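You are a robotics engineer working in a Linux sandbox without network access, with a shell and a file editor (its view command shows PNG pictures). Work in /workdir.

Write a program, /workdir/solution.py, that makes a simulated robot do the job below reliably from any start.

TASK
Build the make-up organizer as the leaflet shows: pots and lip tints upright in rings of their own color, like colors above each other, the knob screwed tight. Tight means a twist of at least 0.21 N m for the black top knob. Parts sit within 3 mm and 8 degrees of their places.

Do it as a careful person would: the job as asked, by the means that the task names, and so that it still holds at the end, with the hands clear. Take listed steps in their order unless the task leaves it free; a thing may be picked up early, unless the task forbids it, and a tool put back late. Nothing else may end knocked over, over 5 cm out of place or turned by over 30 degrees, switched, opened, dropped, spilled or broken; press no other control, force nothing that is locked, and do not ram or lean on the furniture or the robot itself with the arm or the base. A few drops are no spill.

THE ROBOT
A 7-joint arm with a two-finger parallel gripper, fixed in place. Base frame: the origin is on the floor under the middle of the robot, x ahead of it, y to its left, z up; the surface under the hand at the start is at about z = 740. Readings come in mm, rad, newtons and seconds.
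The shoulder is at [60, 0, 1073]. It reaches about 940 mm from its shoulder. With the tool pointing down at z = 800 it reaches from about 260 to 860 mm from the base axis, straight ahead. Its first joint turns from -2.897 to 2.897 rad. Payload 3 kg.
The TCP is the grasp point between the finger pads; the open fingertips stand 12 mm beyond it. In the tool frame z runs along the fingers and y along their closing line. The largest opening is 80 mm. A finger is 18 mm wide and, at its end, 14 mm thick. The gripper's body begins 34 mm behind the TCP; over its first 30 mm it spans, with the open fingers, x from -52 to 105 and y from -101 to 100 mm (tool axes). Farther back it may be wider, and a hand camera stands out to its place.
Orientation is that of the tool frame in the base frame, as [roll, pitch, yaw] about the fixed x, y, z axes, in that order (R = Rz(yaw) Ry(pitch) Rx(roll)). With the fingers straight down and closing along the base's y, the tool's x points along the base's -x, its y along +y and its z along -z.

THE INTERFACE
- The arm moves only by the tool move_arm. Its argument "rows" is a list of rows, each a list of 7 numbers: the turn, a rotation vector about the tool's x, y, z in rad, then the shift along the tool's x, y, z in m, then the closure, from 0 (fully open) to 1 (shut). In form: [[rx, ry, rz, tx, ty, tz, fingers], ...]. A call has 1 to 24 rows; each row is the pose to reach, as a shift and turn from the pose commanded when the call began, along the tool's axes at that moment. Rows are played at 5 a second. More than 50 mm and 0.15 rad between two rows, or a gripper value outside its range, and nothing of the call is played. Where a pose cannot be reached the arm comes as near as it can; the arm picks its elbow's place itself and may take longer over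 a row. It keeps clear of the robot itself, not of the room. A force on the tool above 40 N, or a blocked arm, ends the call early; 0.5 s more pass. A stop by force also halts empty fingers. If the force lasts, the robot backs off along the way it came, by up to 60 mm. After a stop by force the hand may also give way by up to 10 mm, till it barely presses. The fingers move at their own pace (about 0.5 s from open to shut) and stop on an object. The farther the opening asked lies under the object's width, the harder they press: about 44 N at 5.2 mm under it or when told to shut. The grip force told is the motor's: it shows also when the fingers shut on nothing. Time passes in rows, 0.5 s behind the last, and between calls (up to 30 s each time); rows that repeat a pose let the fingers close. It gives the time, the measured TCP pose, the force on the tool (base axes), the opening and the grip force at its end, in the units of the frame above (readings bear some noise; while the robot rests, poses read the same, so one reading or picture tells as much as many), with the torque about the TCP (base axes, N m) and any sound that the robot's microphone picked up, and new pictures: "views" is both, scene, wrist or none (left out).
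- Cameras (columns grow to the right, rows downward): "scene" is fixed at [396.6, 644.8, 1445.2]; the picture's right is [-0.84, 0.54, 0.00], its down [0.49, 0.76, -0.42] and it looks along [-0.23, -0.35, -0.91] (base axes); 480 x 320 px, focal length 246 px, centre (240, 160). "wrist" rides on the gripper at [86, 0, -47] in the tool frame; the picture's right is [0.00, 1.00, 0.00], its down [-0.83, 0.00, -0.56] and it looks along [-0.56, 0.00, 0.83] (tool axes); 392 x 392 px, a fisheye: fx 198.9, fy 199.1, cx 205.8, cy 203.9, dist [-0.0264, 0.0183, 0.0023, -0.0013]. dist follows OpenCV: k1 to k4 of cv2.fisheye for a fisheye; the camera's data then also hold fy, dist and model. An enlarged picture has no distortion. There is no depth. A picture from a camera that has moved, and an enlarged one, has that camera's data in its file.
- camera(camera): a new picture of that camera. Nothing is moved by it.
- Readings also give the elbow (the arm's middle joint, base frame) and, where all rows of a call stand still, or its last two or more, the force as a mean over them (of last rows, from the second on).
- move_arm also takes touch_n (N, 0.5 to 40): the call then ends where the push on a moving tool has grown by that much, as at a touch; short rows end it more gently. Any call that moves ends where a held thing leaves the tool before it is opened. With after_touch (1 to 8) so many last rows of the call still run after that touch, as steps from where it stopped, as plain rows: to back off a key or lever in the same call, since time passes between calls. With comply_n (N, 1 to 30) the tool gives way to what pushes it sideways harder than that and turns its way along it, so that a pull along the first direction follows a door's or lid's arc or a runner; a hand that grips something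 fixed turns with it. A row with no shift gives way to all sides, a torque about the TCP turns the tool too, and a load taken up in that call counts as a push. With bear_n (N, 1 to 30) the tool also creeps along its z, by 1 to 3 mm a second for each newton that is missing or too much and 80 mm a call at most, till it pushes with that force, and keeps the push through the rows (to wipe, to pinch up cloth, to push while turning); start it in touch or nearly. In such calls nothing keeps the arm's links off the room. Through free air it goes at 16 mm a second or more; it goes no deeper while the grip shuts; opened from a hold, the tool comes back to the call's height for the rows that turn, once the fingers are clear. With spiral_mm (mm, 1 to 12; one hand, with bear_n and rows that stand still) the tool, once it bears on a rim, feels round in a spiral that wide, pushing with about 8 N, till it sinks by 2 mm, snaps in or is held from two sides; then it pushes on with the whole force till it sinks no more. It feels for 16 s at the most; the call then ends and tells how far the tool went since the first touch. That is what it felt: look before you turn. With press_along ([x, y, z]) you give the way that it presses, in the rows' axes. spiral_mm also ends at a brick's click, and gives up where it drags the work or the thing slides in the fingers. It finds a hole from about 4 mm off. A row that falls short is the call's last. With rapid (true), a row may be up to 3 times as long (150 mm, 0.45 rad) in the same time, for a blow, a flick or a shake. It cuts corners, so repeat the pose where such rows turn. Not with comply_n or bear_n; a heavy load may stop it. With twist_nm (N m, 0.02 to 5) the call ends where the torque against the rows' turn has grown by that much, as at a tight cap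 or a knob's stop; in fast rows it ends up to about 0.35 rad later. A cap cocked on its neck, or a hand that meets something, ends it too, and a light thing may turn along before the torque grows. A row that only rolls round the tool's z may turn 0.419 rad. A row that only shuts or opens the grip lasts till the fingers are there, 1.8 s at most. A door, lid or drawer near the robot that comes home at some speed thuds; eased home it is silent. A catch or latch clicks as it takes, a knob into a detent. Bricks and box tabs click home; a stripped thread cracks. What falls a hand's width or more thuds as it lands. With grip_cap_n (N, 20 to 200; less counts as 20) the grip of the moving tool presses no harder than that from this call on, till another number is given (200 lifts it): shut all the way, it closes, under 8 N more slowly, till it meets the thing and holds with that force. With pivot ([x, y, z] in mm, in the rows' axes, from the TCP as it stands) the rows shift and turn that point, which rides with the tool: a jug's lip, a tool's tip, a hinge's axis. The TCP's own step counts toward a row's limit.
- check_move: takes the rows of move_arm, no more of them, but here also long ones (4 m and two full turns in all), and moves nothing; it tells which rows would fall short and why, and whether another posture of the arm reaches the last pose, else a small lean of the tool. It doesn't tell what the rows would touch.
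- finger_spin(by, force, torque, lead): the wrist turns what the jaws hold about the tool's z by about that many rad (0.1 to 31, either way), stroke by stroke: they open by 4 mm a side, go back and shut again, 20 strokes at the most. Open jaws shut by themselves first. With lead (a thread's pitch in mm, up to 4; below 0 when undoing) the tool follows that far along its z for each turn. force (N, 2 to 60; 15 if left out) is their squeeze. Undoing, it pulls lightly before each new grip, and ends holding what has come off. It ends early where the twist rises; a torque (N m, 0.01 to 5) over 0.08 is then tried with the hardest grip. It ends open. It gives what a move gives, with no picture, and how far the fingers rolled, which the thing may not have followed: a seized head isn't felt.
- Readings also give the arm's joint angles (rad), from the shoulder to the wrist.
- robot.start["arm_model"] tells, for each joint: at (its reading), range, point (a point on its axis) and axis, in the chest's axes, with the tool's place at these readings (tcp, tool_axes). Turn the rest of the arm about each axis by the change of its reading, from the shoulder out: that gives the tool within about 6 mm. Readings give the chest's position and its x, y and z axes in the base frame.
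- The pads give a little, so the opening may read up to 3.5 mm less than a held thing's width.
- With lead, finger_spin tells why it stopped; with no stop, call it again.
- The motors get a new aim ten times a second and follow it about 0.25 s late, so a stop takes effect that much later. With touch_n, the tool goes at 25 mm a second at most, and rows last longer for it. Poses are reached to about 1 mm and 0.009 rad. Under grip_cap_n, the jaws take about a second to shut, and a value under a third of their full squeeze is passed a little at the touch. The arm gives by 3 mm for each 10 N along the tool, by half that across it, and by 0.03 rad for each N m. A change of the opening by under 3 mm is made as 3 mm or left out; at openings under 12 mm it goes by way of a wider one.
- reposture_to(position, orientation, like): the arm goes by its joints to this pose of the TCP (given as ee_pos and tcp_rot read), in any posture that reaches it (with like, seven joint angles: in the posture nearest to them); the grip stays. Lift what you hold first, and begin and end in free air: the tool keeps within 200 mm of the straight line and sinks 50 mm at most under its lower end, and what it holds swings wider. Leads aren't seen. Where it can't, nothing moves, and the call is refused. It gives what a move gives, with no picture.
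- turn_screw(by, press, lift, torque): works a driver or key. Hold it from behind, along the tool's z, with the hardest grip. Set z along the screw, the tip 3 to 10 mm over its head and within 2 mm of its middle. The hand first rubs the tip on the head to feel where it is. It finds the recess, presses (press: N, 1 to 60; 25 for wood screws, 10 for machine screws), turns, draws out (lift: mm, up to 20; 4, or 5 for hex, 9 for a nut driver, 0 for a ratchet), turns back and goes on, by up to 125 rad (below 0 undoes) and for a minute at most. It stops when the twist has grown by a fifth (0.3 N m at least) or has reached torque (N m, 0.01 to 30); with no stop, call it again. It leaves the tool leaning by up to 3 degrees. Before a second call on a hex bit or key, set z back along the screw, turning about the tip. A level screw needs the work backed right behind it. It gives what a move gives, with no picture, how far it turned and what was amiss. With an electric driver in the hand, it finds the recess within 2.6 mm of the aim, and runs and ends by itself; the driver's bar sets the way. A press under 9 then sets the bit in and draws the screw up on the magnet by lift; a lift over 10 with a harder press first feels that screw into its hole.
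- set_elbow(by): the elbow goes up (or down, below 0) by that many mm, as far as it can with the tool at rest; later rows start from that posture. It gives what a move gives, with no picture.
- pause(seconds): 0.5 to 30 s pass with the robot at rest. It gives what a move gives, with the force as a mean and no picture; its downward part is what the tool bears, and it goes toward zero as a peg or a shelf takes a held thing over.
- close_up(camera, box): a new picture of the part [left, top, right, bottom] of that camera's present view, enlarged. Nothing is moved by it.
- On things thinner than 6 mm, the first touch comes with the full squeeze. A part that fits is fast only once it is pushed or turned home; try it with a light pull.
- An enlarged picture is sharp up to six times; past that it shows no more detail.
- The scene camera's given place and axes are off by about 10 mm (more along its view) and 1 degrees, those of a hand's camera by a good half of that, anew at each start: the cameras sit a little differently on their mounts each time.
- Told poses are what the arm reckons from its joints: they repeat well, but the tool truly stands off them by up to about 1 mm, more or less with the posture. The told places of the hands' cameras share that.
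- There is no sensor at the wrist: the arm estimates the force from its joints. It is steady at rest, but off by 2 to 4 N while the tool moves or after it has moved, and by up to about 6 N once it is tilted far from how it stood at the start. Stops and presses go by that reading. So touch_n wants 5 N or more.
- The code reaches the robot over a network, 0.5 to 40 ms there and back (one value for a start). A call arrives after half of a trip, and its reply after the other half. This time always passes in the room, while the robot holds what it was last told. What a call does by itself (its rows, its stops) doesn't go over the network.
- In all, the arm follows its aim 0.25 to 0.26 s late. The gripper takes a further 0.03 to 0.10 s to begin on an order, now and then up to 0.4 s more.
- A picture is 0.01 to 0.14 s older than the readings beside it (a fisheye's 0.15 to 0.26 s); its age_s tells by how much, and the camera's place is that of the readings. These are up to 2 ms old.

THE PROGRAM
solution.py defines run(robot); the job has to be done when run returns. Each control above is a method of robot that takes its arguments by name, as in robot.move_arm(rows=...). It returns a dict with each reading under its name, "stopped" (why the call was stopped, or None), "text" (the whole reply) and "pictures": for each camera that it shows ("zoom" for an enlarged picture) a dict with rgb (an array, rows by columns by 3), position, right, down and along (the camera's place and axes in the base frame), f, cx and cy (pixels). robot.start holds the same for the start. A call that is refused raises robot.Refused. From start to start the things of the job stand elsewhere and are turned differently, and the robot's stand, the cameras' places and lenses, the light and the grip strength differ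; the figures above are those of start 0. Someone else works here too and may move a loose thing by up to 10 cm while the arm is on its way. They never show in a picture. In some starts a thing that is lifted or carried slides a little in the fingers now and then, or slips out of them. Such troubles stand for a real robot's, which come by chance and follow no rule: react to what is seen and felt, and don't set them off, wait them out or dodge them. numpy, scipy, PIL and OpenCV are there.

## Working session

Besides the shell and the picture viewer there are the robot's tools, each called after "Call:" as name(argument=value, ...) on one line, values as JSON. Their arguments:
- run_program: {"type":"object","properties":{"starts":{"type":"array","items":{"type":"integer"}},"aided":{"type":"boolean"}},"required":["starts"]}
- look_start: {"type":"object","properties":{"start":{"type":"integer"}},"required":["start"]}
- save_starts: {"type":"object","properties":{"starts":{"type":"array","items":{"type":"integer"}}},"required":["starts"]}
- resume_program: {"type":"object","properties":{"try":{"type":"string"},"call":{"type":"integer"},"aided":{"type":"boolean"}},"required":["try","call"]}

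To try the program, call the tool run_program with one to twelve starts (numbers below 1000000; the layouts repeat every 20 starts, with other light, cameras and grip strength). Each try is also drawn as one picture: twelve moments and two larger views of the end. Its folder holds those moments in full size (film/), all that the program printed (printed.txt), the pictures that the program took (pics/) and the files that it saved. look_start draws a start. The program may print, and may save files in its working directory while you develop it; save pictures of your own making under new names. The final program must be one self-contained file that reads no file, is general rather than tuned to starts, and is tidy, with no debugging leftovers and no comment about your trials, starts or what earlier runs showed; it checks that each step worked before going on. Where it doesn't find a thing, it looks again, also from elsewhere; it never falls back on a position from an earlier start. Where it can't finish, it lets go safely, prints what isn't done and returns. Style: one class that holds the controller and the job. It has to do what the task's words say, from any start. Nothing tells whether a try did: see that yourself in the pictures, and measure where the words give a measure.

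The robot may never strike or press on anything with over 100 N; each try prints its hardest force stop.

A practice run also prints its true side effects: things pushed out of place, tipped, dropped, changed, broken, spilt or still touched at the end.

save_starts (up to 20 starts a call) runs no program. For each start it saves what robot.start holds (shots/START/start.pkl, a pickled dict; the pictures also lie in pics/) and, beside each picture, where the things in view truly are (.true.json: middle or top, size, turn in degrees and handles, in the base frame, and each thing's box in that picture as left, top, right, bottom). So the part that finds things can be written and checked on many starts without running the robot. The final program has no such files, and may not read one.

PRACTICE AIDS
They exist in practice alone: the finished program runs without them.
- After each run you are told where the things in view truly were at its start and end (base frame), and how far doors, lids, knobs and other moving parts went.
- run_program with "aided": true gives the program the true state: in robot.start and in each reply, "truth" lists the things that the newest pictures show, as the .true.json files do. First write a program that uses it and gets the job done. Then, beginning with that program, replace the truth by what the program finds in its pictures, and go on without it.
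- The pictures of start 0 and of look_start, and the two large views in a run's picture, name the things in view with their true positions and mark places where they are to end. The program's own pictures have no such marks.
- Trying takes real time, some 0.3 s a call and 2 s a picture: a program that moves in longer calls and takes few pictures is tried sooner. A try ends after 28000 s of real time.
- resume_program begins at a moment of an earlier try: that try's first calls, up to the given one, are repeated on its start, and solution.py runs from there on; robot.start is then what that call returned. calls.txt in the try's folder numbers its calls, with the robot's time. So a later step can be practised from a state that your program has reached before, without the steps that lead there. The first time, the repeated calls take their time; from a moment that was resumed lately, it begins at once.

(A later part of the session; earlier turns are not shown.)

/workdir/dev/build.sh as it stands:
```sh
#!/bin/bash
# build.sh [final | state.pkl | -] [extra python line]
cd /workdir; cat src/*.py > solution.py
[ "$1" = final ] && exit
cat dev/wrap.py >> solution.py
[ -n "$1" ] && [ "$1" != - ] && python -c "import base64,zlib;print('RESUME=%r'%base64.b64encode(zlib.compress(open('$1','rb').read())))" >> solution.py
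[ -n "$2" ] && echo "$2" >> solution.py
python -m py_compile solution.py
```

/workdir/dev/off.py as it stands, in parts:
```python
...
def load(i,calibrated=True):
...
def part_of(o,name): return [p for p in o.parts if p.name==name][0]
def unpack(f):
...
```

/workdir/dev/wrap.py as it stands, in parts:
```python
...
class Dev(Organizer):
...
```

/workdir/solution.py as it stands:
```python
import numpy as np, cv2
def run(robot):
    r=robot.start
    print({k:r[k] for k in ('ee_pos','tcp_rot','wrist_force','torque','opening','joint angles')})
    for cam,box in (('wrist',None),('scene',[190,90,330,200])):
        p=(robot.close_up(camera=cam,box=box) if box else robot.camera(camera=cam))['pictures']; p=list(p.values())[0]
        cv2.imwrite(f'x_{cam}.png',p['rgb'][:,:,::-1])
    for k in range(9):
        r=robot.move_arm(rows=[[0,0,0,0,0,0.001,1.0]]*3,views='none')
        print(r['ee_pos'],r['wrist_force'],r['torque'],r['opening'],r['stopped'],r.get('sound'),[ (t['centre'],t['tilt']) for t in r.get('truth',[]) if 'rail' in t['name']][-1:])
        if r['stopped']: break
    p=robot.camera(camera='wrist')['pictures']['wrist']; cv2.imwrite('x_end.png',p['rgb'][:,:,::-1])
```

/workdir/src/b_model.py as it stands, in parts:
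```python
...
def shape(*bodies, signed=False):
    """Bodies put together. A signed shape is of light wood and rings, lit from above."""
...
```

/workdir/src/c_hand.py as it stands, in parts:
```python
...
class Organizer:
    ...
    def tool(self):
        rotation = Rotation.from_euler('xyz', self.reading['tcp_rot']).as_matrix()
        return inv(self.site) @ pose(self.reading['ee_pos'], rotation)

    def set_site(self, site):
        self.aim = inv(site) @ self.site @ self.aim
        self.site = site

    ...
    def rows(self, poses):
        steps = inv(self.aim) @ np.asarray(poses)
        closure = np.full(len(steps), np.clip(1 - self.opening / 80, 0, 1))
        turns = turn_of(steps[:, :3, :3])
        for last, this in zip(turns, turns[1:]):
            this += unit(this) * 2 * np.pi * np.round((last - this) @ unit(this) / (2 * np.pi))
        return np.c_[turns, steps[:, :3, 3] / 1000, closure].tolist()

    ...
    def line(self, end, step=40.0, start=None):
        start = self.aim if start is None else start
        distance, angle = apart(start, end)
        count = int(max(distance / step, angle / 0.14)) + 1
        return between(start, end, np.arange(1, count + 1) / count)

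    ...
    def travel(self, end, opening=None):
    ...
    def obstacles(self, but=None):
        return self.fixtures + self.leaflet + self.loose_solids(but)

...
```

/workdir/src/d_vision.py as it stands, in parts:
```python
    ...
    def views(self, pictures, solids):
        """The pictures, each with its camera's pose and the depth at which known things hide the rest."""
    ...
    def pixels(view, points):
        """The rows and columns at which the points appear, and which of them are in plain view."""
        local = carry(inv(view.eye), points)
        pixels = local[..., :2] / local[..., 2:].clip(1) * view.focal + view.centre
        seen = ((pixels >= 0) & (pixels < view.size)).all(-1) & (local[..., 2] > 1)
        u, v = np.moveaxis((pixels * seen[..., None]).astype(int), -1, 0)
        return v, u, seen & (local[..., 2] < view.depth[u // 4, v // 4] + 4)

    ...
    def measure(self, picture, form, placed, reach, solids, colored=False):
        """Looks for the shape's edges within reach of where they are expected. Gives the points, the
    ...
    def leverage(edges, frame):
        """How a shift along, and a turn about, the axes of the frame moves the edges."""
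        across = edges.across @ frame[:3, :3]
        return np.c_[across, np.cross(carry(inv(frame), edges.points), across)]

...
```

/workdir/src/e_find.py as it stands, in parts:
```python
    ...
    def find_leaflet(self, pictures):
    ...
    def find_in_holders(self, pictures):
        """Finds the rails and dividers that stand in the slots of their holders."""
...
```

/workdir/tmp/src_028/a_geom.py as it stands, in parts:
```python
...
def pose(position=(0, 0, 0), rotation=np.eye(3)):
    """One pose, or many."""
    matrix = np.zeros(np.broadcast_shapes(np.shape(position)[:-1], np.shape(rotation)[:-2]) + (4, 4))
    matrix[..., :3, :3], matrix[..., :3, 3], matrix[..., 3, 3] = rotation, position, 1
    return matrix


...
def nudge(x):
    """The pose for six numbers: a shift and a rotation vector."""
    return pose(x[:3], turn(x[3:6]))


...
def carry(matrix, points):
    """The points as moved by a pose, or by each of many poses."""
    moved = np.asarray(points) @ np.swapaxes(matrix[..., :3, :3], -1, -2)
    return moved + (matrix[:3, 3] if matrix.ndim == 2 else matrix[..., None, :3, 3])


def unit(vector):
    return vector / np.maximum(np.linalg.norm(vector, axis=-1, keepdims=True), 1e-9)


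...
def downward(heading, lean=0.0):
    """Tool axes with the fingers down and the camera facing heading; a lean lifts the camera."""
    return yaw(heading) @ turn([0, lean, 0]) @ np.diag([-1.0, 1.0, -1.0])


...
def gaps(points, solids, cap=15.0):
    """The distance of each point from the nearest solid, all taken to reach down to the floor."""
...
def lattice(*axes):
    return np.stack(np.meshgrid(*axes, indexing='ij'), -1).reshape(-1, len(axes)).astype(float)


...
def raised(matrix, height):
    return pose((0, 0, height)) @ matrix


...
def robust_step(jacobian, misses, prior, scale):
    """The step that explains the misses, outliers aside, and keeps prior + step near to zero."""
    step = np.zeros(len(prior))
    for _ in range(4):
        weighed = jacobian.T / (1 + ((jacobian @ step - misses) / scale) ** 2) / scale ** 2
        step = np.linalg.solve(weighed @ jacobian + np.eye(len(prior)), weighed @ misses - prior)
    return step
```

View /workdir/tmp/a.png

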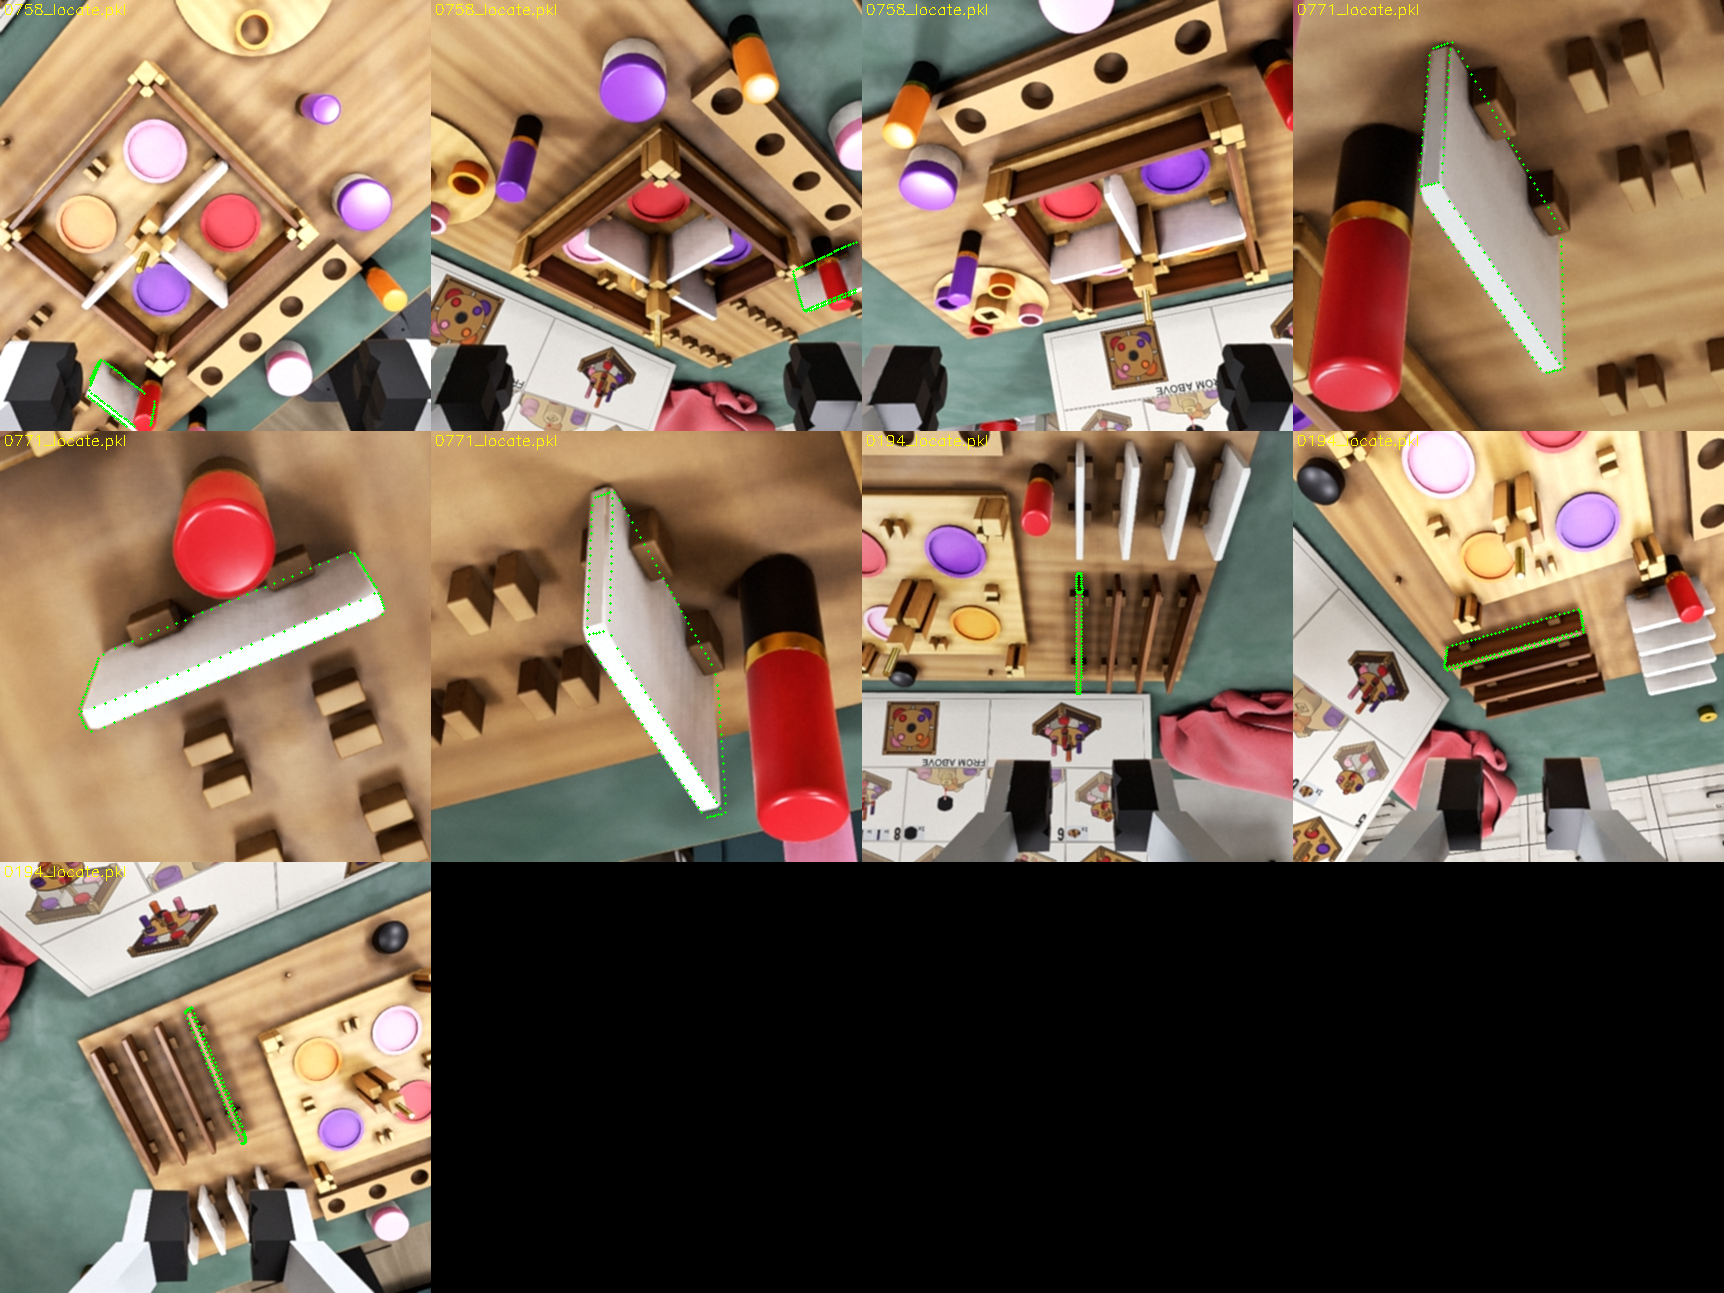

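```bash
cd /workdir && for d in runs/02[2-8]*; do [ -f $d/log.txt ] && grep calibrate $d/log.txt | tail -1 | sed "s/^/${d##*_} /" | cut -c1-90; done | sort -u -k1,1; python - <<'E'
import pickle,glob,numpy as np
for f in sorted(glob.glob('/workdir/shots/*/start.pkl'))[:40:4]:
    s=pickle.load(open(f,'rb')); w=s['pictures']['wrist']; print(f.split('/')[-2],{k:v for k,v in w.items() if k in('f','fy','cx','cy','dist')},s['chest position'])
E
```

```text
start10   24 t37 calibrate 0.78 [497.87 498.73 750.85] [ -7.11   1.71 -11.98]
start100   50 t92 calibrate 0.72 [427.93 428.18 750.11] [3.69 2.09 2.91]
start106   25 t37 calibrate 0.83 [357.33 427.39 750.51] [-2.78  4.28  3.41]
start11   24 t35 calibrate 0.8 [428.57 357.58 750.54] [ 1.15 -4.18 10.18]
start111   24 t36 calibrate 0.75 [428.09 357.78 750.61] [-4.57 -3.98  4.61]
start112   24 t35 calibrate 0.77 [533.46 391.69 750.79] [-2.93  1.88 -3.24]
start115   28 t52 calibrate 0.8 [392.13 463.38 750.22] [-0.85 -2.28  9.19]
start117   24 t34 calibrate 0.78 [498.63 498.11 750.61] [-0.46 -2.36  0.94]
start119   27 t43 calibrate 0.73 [392.04 464.04 751.8 ] [-8.3  -3.94 -2.25]
start12   24 t36 calibrate 0.77 [534.38 391.93 749.82] [ -0.44   3.18 -10.99]
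start18   24 t36 calibrate 0.79 [392.82 462.41 750.21] [ 0.05  3.34 -4.25]
start19   25 t36 calibrate 0.82 [393.01 463.12 750.95] [-1.13 -4.29 10.44]
start22   25 t35 calibrate 0.74 [392.56 462.65 749.89] [ 0.39  3.45 -7.  ]
start23   24 t34 calibrate 0.73 [391.74 322.42 751.1 ] [-0.5  -5.98  4.81]
start28   26 t36 calibrate 0.78 [357.34 498.58 749.63] [ 7.17  3.27 -1.68]
start3   24 t33 calibrate 0.74 [392.96 321.66 749.97] [-4.31 -1.03 12.7 ]
start5   25 t36 calibrate 0.72 [427.71 427.66 751.19] [ 1.3  -5.94  8.9 ]
start6   24 t34 calibrate 0.76 [357.33 427.84 750.2 ] [-1.05 -2.99  4.02]
start7   24 t34 calibrate 0.78 [427.58 569.29 750.98] [ 2.11 -2.58  4.56]
0 {'f': 198.9, 'cx': 205.8, 'cy': 203.9, 'fy': 199.1, 'dist': array([-0.0264,  0.0183,  0.0023, -0.0013])} [0.1, 0.0, 1072.8]
101 {'f': 198.9, 'cx': 205.8, 'cy': 203.9, 'fy': 199.1, 'dist': array([-0.0264,  0.0183,  0.0023, -0.0013])} [-0.1, 0.2, 1072.9]
105 {'f': 198.9, 'cx': 205.8, 'cy': 203.9, 'fy': 199.1, 'dist': array([-0.0264,  0.0183,  0.0023, -0.0013])} [0.1, -0.1, 1073.1]
109 {'f': 198.9, 'cx': 205.8, 'cy': 203.9, 'fy': 199.1, 'dist': array([-0.0264,  0.0183,  0.0023, -0.0013])} [0.1, -0.1, 1072.9]
112 {'f': 198.9, 'cx': 205.8, 'cy': 203.9, 'fy': 199.1, 'dist': array([-0.0264,  0.0183,  0.0023, -0.0013])} [0.1, 0.1, 1073.0]
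116 {'f': 198.9, 'cx': 205.8, 'cy': 203.9, 'fy': 199.1, 'dist': array([-0.0264,  0.0183,  0.0023, -0.0013])} [-0.1, -0.0, 1073.0]
12 {'f': 198.9, 'cx': 205.8, 'cy': 203.9, 'fy': 199.1, 'dist': array([-0.0264,  0.0183,  0.0023, -0.0013])} [-0.0, 0.1, 1073.0]
16 {'f': 198.9, 'cx': 205.8, 'cy': 203.9, 'fy': 199.1, 'dist': array([-0.0264,  0.0183,  0.0023, -0.0013])} [0.1, -0.1, 1072.9]
2 {'f': 198.9, 'cx': 205.8, 'cy': 203.9, 'fy': 199.1, 'dist': array([-0.0264,  0.0183,  0.0023, -0.0013])} [0.0, -0.0, 1073.0]
6 {'f': 198.9, 'cx': 205.8, 'cy': 203.9, 'fy': 199.1, 'dist': array([-0.0264,  0.0183,  0.0023, -0.0013])} [0.0, -0.1, 1072.8]
```

```bash
cd /workdir && cat > tmp/u5.py <<'E'
exec(open('/workdir/dev/off.py').read())
def calib(self,pictures,fz,ff):
    freedom=np.r_[9,9,fz,.003,.003,.05,6,6,8,.01,.01,.01,[.3,.3,.3,1e-3,1e-3,1e-3]*len(pictures),ff]
    state,site,mount=np.zeros(len(freedom)),self.site,self.mount; f0=[p.f0 for p in pictures]
    for reach in (4,3,2,1.5,1.2,1.2,1.2):
        edges=[self.measure(p,BASE,np.eye(4),reach,BASE_SOLIDS,reach>3) for p in pictures]
        def zoom(e,p):
            E=self.eye(p); c=carry(inv(E),e.points)*[1,1,0]; return ((e.across@E[:3,:3])*c).sum(1)
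        effect=np.vstack([np.c_[self.leverage(e,np.eye(4)),np.kron(np.r_[1,np.eye(len(pictures))[k]],-self.leverage(e,self.eye(p))),zoom(e,p)] for k,(e,p) in enumerate(zip(edges,pictures))])*freedom
        miss,slack=[np.concatenate([getattr(e,n) for e in edges]) for n in('miss','slack')]
        state+=robust_step(effect,miss,state,slack*max(1,reach/1.2))
        ch=[nudge(x) for x in (state*freedom)[:-1].reshape(-1,6)]
        self.set_site(site@ch[0]); self.mount=mount@ch[1]
        for p,t,f in zip(pictures,ch[2:],f0): p.tweak=t; p.focal=f*(1+state[-1]*ff)
    return np.exp(-(miss/slack)**2).sum()/(sum(e.count for e in edges)+10),state[-1]*ff,(state[12:-1]**2).sum()
for f in sorted(glob.glob('runs/02[68]*/*_survey.pkl')):
    out=[]
    for z,fz,ff in((None,9,1e-6),(None,9,.02),(752,.05,1e-6),(752,.05,.02)):
        o,P,d=unpack(f); P=P[:7]
        for p in P: p.f0=p.focal
        if z: S=o.site.copy(); S[2,3]=z; o.set_site(S)
        q,e,c=calib(o,P,fz,ff); out.append(f'q{q:.3f} z{o.site[2,3]:.1f} e{e*100:+.2f} mz{o.mount[2,3]:+.1f} c{c:.0f}')
    print(f.split('/')[1][4:].ljust(8),' | '.join(out),flush=True)
print(P[0].centre,P[0].size,P[0].focal, (inv(P[1].tool)@P[1].told).round(3))
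E
python tmp/u5.py
```

```text
start10  q0.777 z750.9 e-0.00 mz-12.0 c6 | q0.778 z750.9 e-0.30 mz-11.2 c7 | q0.777 z752.0 e-0.00 mz-13.0 c9 | q0.777 z752.0 e-0.31 mz-12.1 c9
start11  q0.801 z750.5 e-0.00 mz+10.2 c4 | q0.801 z750.5 e-0.53 mz+11.5 c4 | q0.799 z752.0 e-0.00 mz+8.9 c9 | q0.800 z752.0 e-0.53 mz+10.3 c10
start28  q0.775 z749.7 e-0.00 mz-1.7 c8 | q0.778 z749.7 e-0.63 mz-0.0 c9 | q0.774 z752.0 e-0.00 mz-3.6 c21 | q0.778 z752.0 e-0.62 mz-2.0 c22
start3   q0.742 z750.0 e-0.00 mz+12.7 c5 | q0.742 z750.0 e-0.23 mz+13.3 c5 | q0.741 z752.0 e-0.00 mz+11.0 c15 | q0.741 z752.0 e-0.25 mz+11.6 c15
start6   q0.755 z750.2 e-0.00 mz+4.0 c4 | q0.755 z750.2 e-0.32 mz+4.9 c5 | q0.754 z752.0 e-0.00 mz+2.5 c12 | q0.755 z752.0 e-0.34 mz+3.4 c13
start7   q0.775 z751.0 e-0.00 mz+4.6 c3 | q0.775 z751.0 e-0.39 mz+5.6 c3 | q0.774 z752.0 e-0.00 mz+3.7 c5 | q0.775 z752.0 e-0.39 mz+4.7 c5
start12  q0.769 z749.8 e-0.00 mz-11.0 c22 | q0.769 z749.9 e-0.50 mz-9.7 c21 | q0.768 z752.0 e-0.00 mz-12.8 c32 | q0.768 z752.0 e-0.52 mz-11.4 c32
start18  q0.788 z750.2 e-0.00 mz-4.2 c3 | q0.789 z750.3 e-0.59 mz-2.7 c3 | q0.788 z752.0 e-0.00 mz-5.8 c10 | q0.789 z752.0 e-0.60 mz-4.2 c11
start19  q0.819 z750.9 e-0.00 mz+10.4 c5 | q0.821 z751.0 e-0.63 mz+12.0 c6 | q0.819 z752.0 e-0.00 mz+9.5 c8 | q0.821 z752.0 e-0.64 mz+11.2 c9
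start28  q0.777 z749.5 e-0.00 mz-1.5 c6 | q0.779 z749.5 e-0.65 mz+0.2 c6 | q0.776 z752.0 e-0.00 mz-3.6 c21 | q0.778 z752.0 e-0.64 mz-1.9 c22
start3   q0.742 z749.8 e-0.00 mz+12.9 c5 | q0.742 z749.9 e-0.26 mz+13.5 c5 | q0.741 z752.0 e-0.00 mz+11.0 c16 | q0.741 z752.0 e-0.29 mz+11.8 c16
start5   q0.724 z751.2 e-0.00 mz+8.9 c4 | q0.724 z751.2 e-0.27 mz+9.6 c4 | q0.724 z752.0 e-0.00 mz+8.2 c5 | q0.724 z752.0 e-0.29 mz+8.9 c5
[196.5 196.7] [392 392] 343.30896198210723 [[ -0.    -0.83  -0.56  85.96]
 [  1.    -0.    -0.     0.14]
 [  0.    -0.56   0.83 -47.21]
 [  0.     0.     0.     1.  ]]
```

```bash
cd /workdir && cat > tmp/x_drag.py <<'E'
def _build(s):
    part=[p for p in s.parts if p.kind=='rail' and not p.done][0]
    def tr(): return [carry(inv(s.site),t['centre']).round(1) for t in s.robot.truth if 'rail' in t['name'] and t['tilt']>45]
    def touch(x,y,z,h):
        T=pose((x,y,z+12),downward(h)); s.travel(raised(T,12),0); s.go(raised(T,-8),2,0,touch_n=5); a=s.tool()[2,3]-12-z; r=s.robot.pause(seconds=.5)
        print('touch',x,y,z,round(a,2),r['wrist_force'],'site z',s.site[2,3].round(1)); s.go(raised(s.aim,30))
    touch(0,0,ROD_TOP,0); touch(0,0,ROD_TOP,2); touch(-35,205,0,0); touch(60,200,0,np.pi/2)
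    s.robot.camera(camera='wrist')
    for k,(shift,opt) in enumerate((((-20,0,0),dict(bear_n=6)),((20,0,0),dict(bear_n=6,touch_n=15)),((-20,0,0),dict(touch_n=12)),((20,0,0),dict(bear_n=10)))):
        s.robot.camera(camera='scene'); c=tr()[0]; T=pose((c[0]+10,c[1],17.4),downward(np.pi/2)); shift=np.array(shift,float)
        s.travel(raised(T,25),0); s.go(raised(T,-6),5,touch_n=5); a=s.tool()[:3,3]; print('at',a.round(1),s.aim[2,3].round(1),s.reading['wrist_force'])
        if 'bear_n' not in opt: s.go(raised(s.tool(),-3),5)
        try: s.reading=s.robot.move_arm(rows=s.rows(s.line(pose(shift)@s.aim,4)+[pose(shift)@s.aim]*2),views='none',**opt)
        except Exception as e: print(e)
        print(opt,'moved',(s.tool()[:3,3]-a).round(1),s.reading['wrist_force'],s.reading['stopped']); s.aim=s.tool(); s.go(raised(s.aim,60),10); s.robot.camera(camera='scene'); print(c,'->',tr())
Dev.build=_build
E
dev/build.sh runs/028_start18/0177_state.pkl && cat tmp/x_drag.py >> solution.py
```

```text
(no output)
```

Call:
resume_program(try="028_start18", call=177, aided=true)

```text
start 18: the program ran to its end; ended at 436 s after 52 calls; force stops 0; side effects: none; picture: runs/030_start18/film.png
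truly, at the start (base frame, mm): long side rail middle [261.0, 686.0, 767.0], turned 45.0 degrees; white divider middle [152.0, 576.0, 775.0], turned 45.0 degrees; long side rail middle [286.0, 661.0, 767.0], turned 45.0 degrees; white divider middle [177.0, 552.0, 775.0], turned 45.0 degrees; long side rail middle [311.0, 636.0, 767.0], turned 45.0 degrees; white divider middle [201.0, 527.0, 775.0], turned 45.0 degrees; long side rail middle [336.0, 612.0, 767.0], turned 45.0 degrees; white divider middle [226.0, 502.0, 775.0], turned 45.0 degrees; red blush pot middle [428.0, 149.0, 760.0], turned -44.0 degrees; pink blush pot middle [431.0, 253.0, 768.0], turned 31.0 degrees; orange blush pot middle [547.0, 199.0, 756.0], turned -145.0 degrees; purple blush pot middle [472.0, 317.0, 768.0], turned 80.0 degrees; round upper tier middle [585.0, 387.0, 763.0], turned 45.0 degrees; brass collar middle [423.0, 618.0, 759.0], turned -154.0 degrees; red lip tint middle [194.0, 446.0, 787.0], turned -35.0 degrees; pink lip tint middle [129.0, 452.0, 749.0], turned 132.0 degrees
truly, at the end (base frame, mm): long side rail middle [450.0, 520.0, 781.0], turned 135.0 degrees; white divider middle [152.0, 576.0, 775.0], turned 45.0 degrees; long side rail middle [449.0, 405.0, 781.0], turned 45.0 degrees; white divider middle [177.0, 552.0, 775.0], turned 45.0 degrees; long side rail middle [334.0, 520.0, 781.0], turned 45.0 degrees; white divider middle [201.0, 527.0, 775.0], turned 45.0 degrees; long side rail middle [310.0, 550.0, 754.0], turned 47.0 degrees; white divider middle [226.0, 502.0, 775.0], turned 45.0 degrees; pink blush pot middle [431.0, 253.0, 768.0], turned 31.0 degrees; orange blush pot middle [547.0, 199.0, 756.0], turned -145.0 degrees; purple blush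 pot middle [472.0, 317.0, 768.0], turned 80.0 degrees; round upper tier middle [585.0, 387.0, 763.0], turned 45.0 degrees; brass collar middle [423.0, 618.0, 759.0], turned -154.0 degrees; red lip tint middle [194.0, 446.0, 787.0], turned -35.0 degrees; pink lip tint middle [129.0, 452.0, 749.0], turned 132.0 degrees; orange lip tint middle [220.0, 383.0, 775.0], turned -132.0 degrees
touch 0 0 113.0 1.89 [0.2, 2.5, 1.0] site z 750.2
touch 0 0 113.0 1.69 [-1.2, 1.3, 0.0] site z 750.2
touch -35 205 0 2.04 [-2.6, 1.6, 1.7] site z 750.2
touch 60 200 0 2.03 [0.2, 2.5, 1.7] site z 750.2
at [ 20.7 120.3  18.8] 18.7 [-2.5, 1.8, 0.2]
{'bear_n': 6} moved [-18.2   0.2  -0.1] [3.0, 3.7, 5.8] None
[ 11.6 119.1   3.9] -> [array([ -2.5, 120.5,   3.9])]
at [  7.7 120.6  18.8] 18.7 [-2.2, 2.4, 0.4]
{'bear_n': 6, 'touch_n': 15} moved [ 6.2  0.  -0.2] [-1.6, 1.9, 1.1] stopped in row 4: the force on the tool changed by as much as was asked; the commanded pose now lies on the row's line, as far along as the tool got
[ -2.5 120.5   3.9] -> [array([  2.4, 119.8,   3.9])]
at [ 12.3 119.9  18.6] 18.7 [-1.8, 1.5, 2.5]
{'touch_n': 12} moved [-17.4   0.5   0.3] [3.4, 4.3, 7.1] None
[  2.4 119.8   3.9] -> [array([-10.3, 121.2,   3.9])]
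at [ -0.5 121.2  18.8] 18.7 [-0.5, 1.8, 1.0]
{'bear_n': 10} moved [19.2  0.  -0.2] [-5.9, -3.7, 12.2] None
[-10.3 121.2   3.9] -> [array([  3.2, 120.5,   3.9])]
Not done: walnut rail, white divider, white divider, white divider, white divider, red pot, purple pot, pink pot, orange pot, tier, brass collar, black knob, red tint, purple tint, pink tint, orange tint.
calls 229 sim 436s wall 125s in calls 123s; missed 0 slid 0 fail 0
```

```bash
cd /workdir && python - <<'E'
s=open('tmp/u5.py').read(); s=s[:s.index("for f in sorted(glob")]
s+='''
for run in sorted(glob.glob('runs/02[68]*')):
    tr=[]
    for g in sorted(glob.glob(run+'/*_locate.pkl')):
        tr+=[x['centre'] for x in pickle.load(open(g,'rb')).get('truth',[])]
    if not tr: continue
    tr=np.unique(np.array(tr),axis=0); C=[unpack(g) for g in sorted(glob.glob(run+'/*_confirm.pkl'))]; out=[]
    for z,fz,ff in((None,9,1e-6),(752,.05,1e-6),(752,.05,.02)):
        o,P,d=unpack(glob.glob(run+'/*_survey.pkl')[0]); P=P[:7]
        for p in P: p.f0=p.focal
        if z: S=o.site.copy(); S[2,3]=z; o.set_site(S)
        q,e,c=calib(o,P,fz,ff); E=[]; Q=[]
        for o2,P2,d2 in C:
            p=P2[0]; p.f0=getattr(p,'f0',p.focal); p.focal=p.f0*(1+e); o2.site,o2.mount=o.site,o.mount; k=part_of(o2,d2['part']); T=d2['result'][1]
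            t=carry(inv(o.site),tr); t=t[np.linalg.norm(t-T[:3,3],axis=1).argmin()]
            if np.linalg.norm(t-T[:3,3])>4.5 or d2['result'][0]<.5: continue
            solids=[s for s in o2.fixtures]; V=o2.views([p],solids); sp=1.5/k.size.max()
            F,sup=o2.fit(k.shape,T,V,solids,np.array([1.5,1.5,.05,sp/30,sp/30,sp])); E.append((t-F[:3,3])@(inv(o.site)@p.tool)[:3,:3]); Q.append(sup)
        E=np.array(E); out.append(f'n{len(E)} q{np.mean(Q):.3f} {E.mean(0).round(1)} sd{E[:,:2].std(0).round(1)}' if len(E) else '')
    print(run.split('/')[1].ljust(11),' | '.join(out),flush=True)
'''
open('tmp/u6.py','w').write(s)
E
python tmp/u6.py
```

```text
026_start10 n32 q0.748 [ 0.3 -0.1 -0.9] sd[0.7 0.4] | n32 q0.750 [ 0.2 -0.1  0.2] sd[0.7 0.4] | n32 q0.748 [ 0.2 -0.   0.2] sd[0.7 0.4]
026_start11 n28 q0.768 [ 0.5  0.1 -1.4] sd[0.9 0.4] | n29 q0.773 [0.3 0.  0. ] sd[0.8 0.7] | n29 q0.781 [ 0.3  0.1 -0. ] sd[0.8 0.7]
026_start28 n29 q0.760 [ 0.5  0.1 -2.2] sd[0.7 0.5] | n29 q0.764 [0.3 0.2 0.1] sd[0.7 0.5] | n29 q0.764 [0.4 0.1 0. ] sd[0.7 0.5]
026_start3  n29 q0.715 [ 0.7  0.1 -2. ] sd[0.8 0.4] | n30 q0.721 [ 0.4  0.1 -0. ] sd[0.9 0.4] | n30 q0.726 [ 0.5  0.1 -0. ] sd[0.9 0.4]
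026_start6  n29 q0.744 [ 0.4  0.1 -1.8] sd[0.7 0.3] | n29 q0.746 [0.2 0.2 0.1] sd[0.7 0.3] | n29 q0.755 [0.3 0.2 0.1] sd[0.7 0.3]
026_start7  n30 q0.761 [ 0.3 -0.2 -0.9] sd[0.7 0.5] | n30 q0.760 [ 0.2 -0.2  0.1] sd[0.7 0.5] | n30 q0.770 [ 0.2 -0.2  0.1] sd[0.7 0.5]
028_start12 n35 q0.754 [ 0.4  0.4 -1.7] sd[1.2 1.1] | n35 q0.756 [0.1 0.4 0.5] sd[1.2 1.1] | n35 q0.759 [0.2 0.5 0.5] sd[1.2 1.1]
028_start18 n36 q0.774 [ 0.3  0.2 -1.6] sd[0.7 0.7] | n36 q0.777 [0.1 0.3 0.2] sd[0.7 0.7] | n36 q0.780 [0.1 0.3 0.2] sd[0.7 0.7]
028_start19 n15 q0.785 [-0.  -0.2 -0.8] sd[0.9 0.5] | n15 q0.787 [-0.2 -0.2  0.3] sd[0.9 0.5] | n15 q0.785 [-0.2 -0.2  0.2] sd[0.9 0.5]
028_start28 n33 q0.774 [ 0.4 -0.  -2.3] sd[0.7 0.4] | n33 q0.777 [0.2 0.1 0.2] sd[0.7 0.4] | n33 q0.777 [0.2 0.  0.1] sd[0.7 0.4]
028_start3  n42 q0.735 [ 0.5 -0.1 -1.9] sd[0.7 0.4] | n42 q0.738 [ 0.2 -0.   0.3] sd[0.7 0.4] | n42 q0.742 [0.2 0.  0.2] sd[0.7 0.4]
028_start5  n9 q0.694 [ 0.8 -0.2 -0.8] sd[0.8 0.4] | n9 q0.695 [ 0.7 -0.2 -0. ] sd[0.8 0.4] | n9 q0.702 [ 0.7 -0.2 -0. ] sd[0.9 0.4]
```

```bash
cd /workdir && cat > tmp/u7.py <<'E'
exec(open('/workdir/dev/off.py').read())
seen_=set()
for f in sorted(glob.glob('runs/02[3568]*/*_survey.pkl')):
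    n=f.split('/')[1][4:]
    if n in seen_: continue
    seen_.add(n); o,P,d=unpack(f); o.find_leaflet(P); o.find_in_holders(P)
    V=o.views(P,o.obstacles()); b=lattice(np.arange(-150,150,4),np.arange(-260,260,4),[0]); b=b[gaps(b+UP*20,o.obstacles()[2:],30)>12]
    B=np.vstack([v.hsv[a,c][s] for v in V for a,c,s in [o.pixels(v,b)]]); B=B[abs(B[:,0]-28)<10]
    D=[]
    for k in o.parts[4:8]:
        if k.pose is None: continue
        for v in o.views(P,o.obstacles(k)):
            pts=carry(k.pose,k.shape.skin*[.9,1,.85]); fc=(unit(v.eye[:3,3]-pts)*(k.shape.normals@k.pose[:3,:3].T)).sum(1)>.3
            a,c,s=o.pixels(v,pts); D.append(v.hsv[a,c][s&fc])
    D=np.vstack(D); out=''
    for lo,hi in((.2,.4),(.4,.55),(.55,.7),(.7,.85),(.85,1.1)):
        x,y=B[(B[:,2]>lo)&(B[:,2]<hi),1],D[(D[:,2]>lo)&(D[:,2]<hi),1]
        out+=' | '+(f'{np.percentile(x,10):.2f}' if len(x)>50 else '  - ')+' '+(f'{np.percentile(y,80):.2f}' if len(y)>20 else '  - ')
    print(n.ljust(9),np.median(B,0),out,flush=True)
E
python tmp/u7.py
```

```text
start28   [32.87  0.48  0.69]  | 0.48 0.37 | 0.44 0.24 | 0.44 0.18 | 0.39 0.11 | 0.25 0.07
start100  [30.7   0.4   0.87]  | 0.46 0.43 | 0.42 0.23 | 0.40 0.09 | 0.37 0.08 | 0.30 0.06
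start106  [30.34  0.5   0.74]  | 0.49 0.43 | 0.49 0.26 | 0.48 0.22 | 0.42 0.15 | 0.35 0.08
start111  [31.17  0.46  0.74]  | 0.43 0.34 | 0.43 0.20 | 0.43 0.15 | 0.40 0.12 | 0.35 0.04
start112  [32.04  0.43  0.85]  | 0.43 0.34 | 0.39 0.17 | 0.41 0.16 | 0.40 0.11 | 0.35 0.05
start115  [30.52  0.54  0.84]  | 0.49 0.40 | 0.51 0.33 | 0.50 0.30 | 0.49 0.29 | 0.43 0.19
start117  [32.43  0.41  0.82]  | 0.45 0.45 | 0.41 0.26 | 0.39 0.20 | 0.37 0.13 | 0.32 0.43
start119  [30.79  0.44  0.75]  | 0.49 0.35 | 0.45 0.20 | 0.42 0.16 | 0.38 0.14 | 0.32 0.05
start23   [32.46  0.46  0.85]  | 0.41 0.31 | 0.40 0.20 | 0.43 0.15 | 0.42 0.11 | 0.34 0.07
start10   [28.63  0.48  0.66]  | 0.44 0.33 | 0.45 0.18 | 0.44 0.14 | 0.39 0.11 | 0.29 0.05
start11   [31.49  0.53  0.85]  | 0.46 0.60 | 0.54 0.38 | 0.53 0.30 | 0.50 0.27 | 0.44 0.20
start3    [30.62  0.46  0.64]  | 0.39 0.18 | 0.42 0.12 | 0.41 0.11 | 0.38 0.08 | 0.26 0.04
start6    [31.73  0.44  0.71]  | 0.41 0.32 | 0.39 0.18 | 0.40 0.14 | 0.35 0.10 | 0.24 0.05
start7    [28.59  0.47  0.76]  | 0.52 0.40 | 0.44 0.26 | 0.44 0.19 | 0.42 0.12 | 0.38 0.11
start12   [31.86  0.44  0.77]  | 0.43 0.35 | 0.39 0.21 | 0.41 0.16 | 0.38 0.09 | 0.32 0.05
start18   [31.37  0.46  0.86]  | 0.51 0.52 | 0.43 0.30 | 0.44 0.23 | 0.43 0.19 | 0.37 0.12
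start19   [32.16  0.45  0.76]  | 0.48 0.27 | 0.45 0.16 | 0.43 0.13 | 0.35 0.11 | 0.30 0.07
start5    [31.54  0.38  0.73]  | 0.34 0.14 | 0.32 0.06 | 0.35 0.05 | 0.31 0.05 | 0.27 0.02
```

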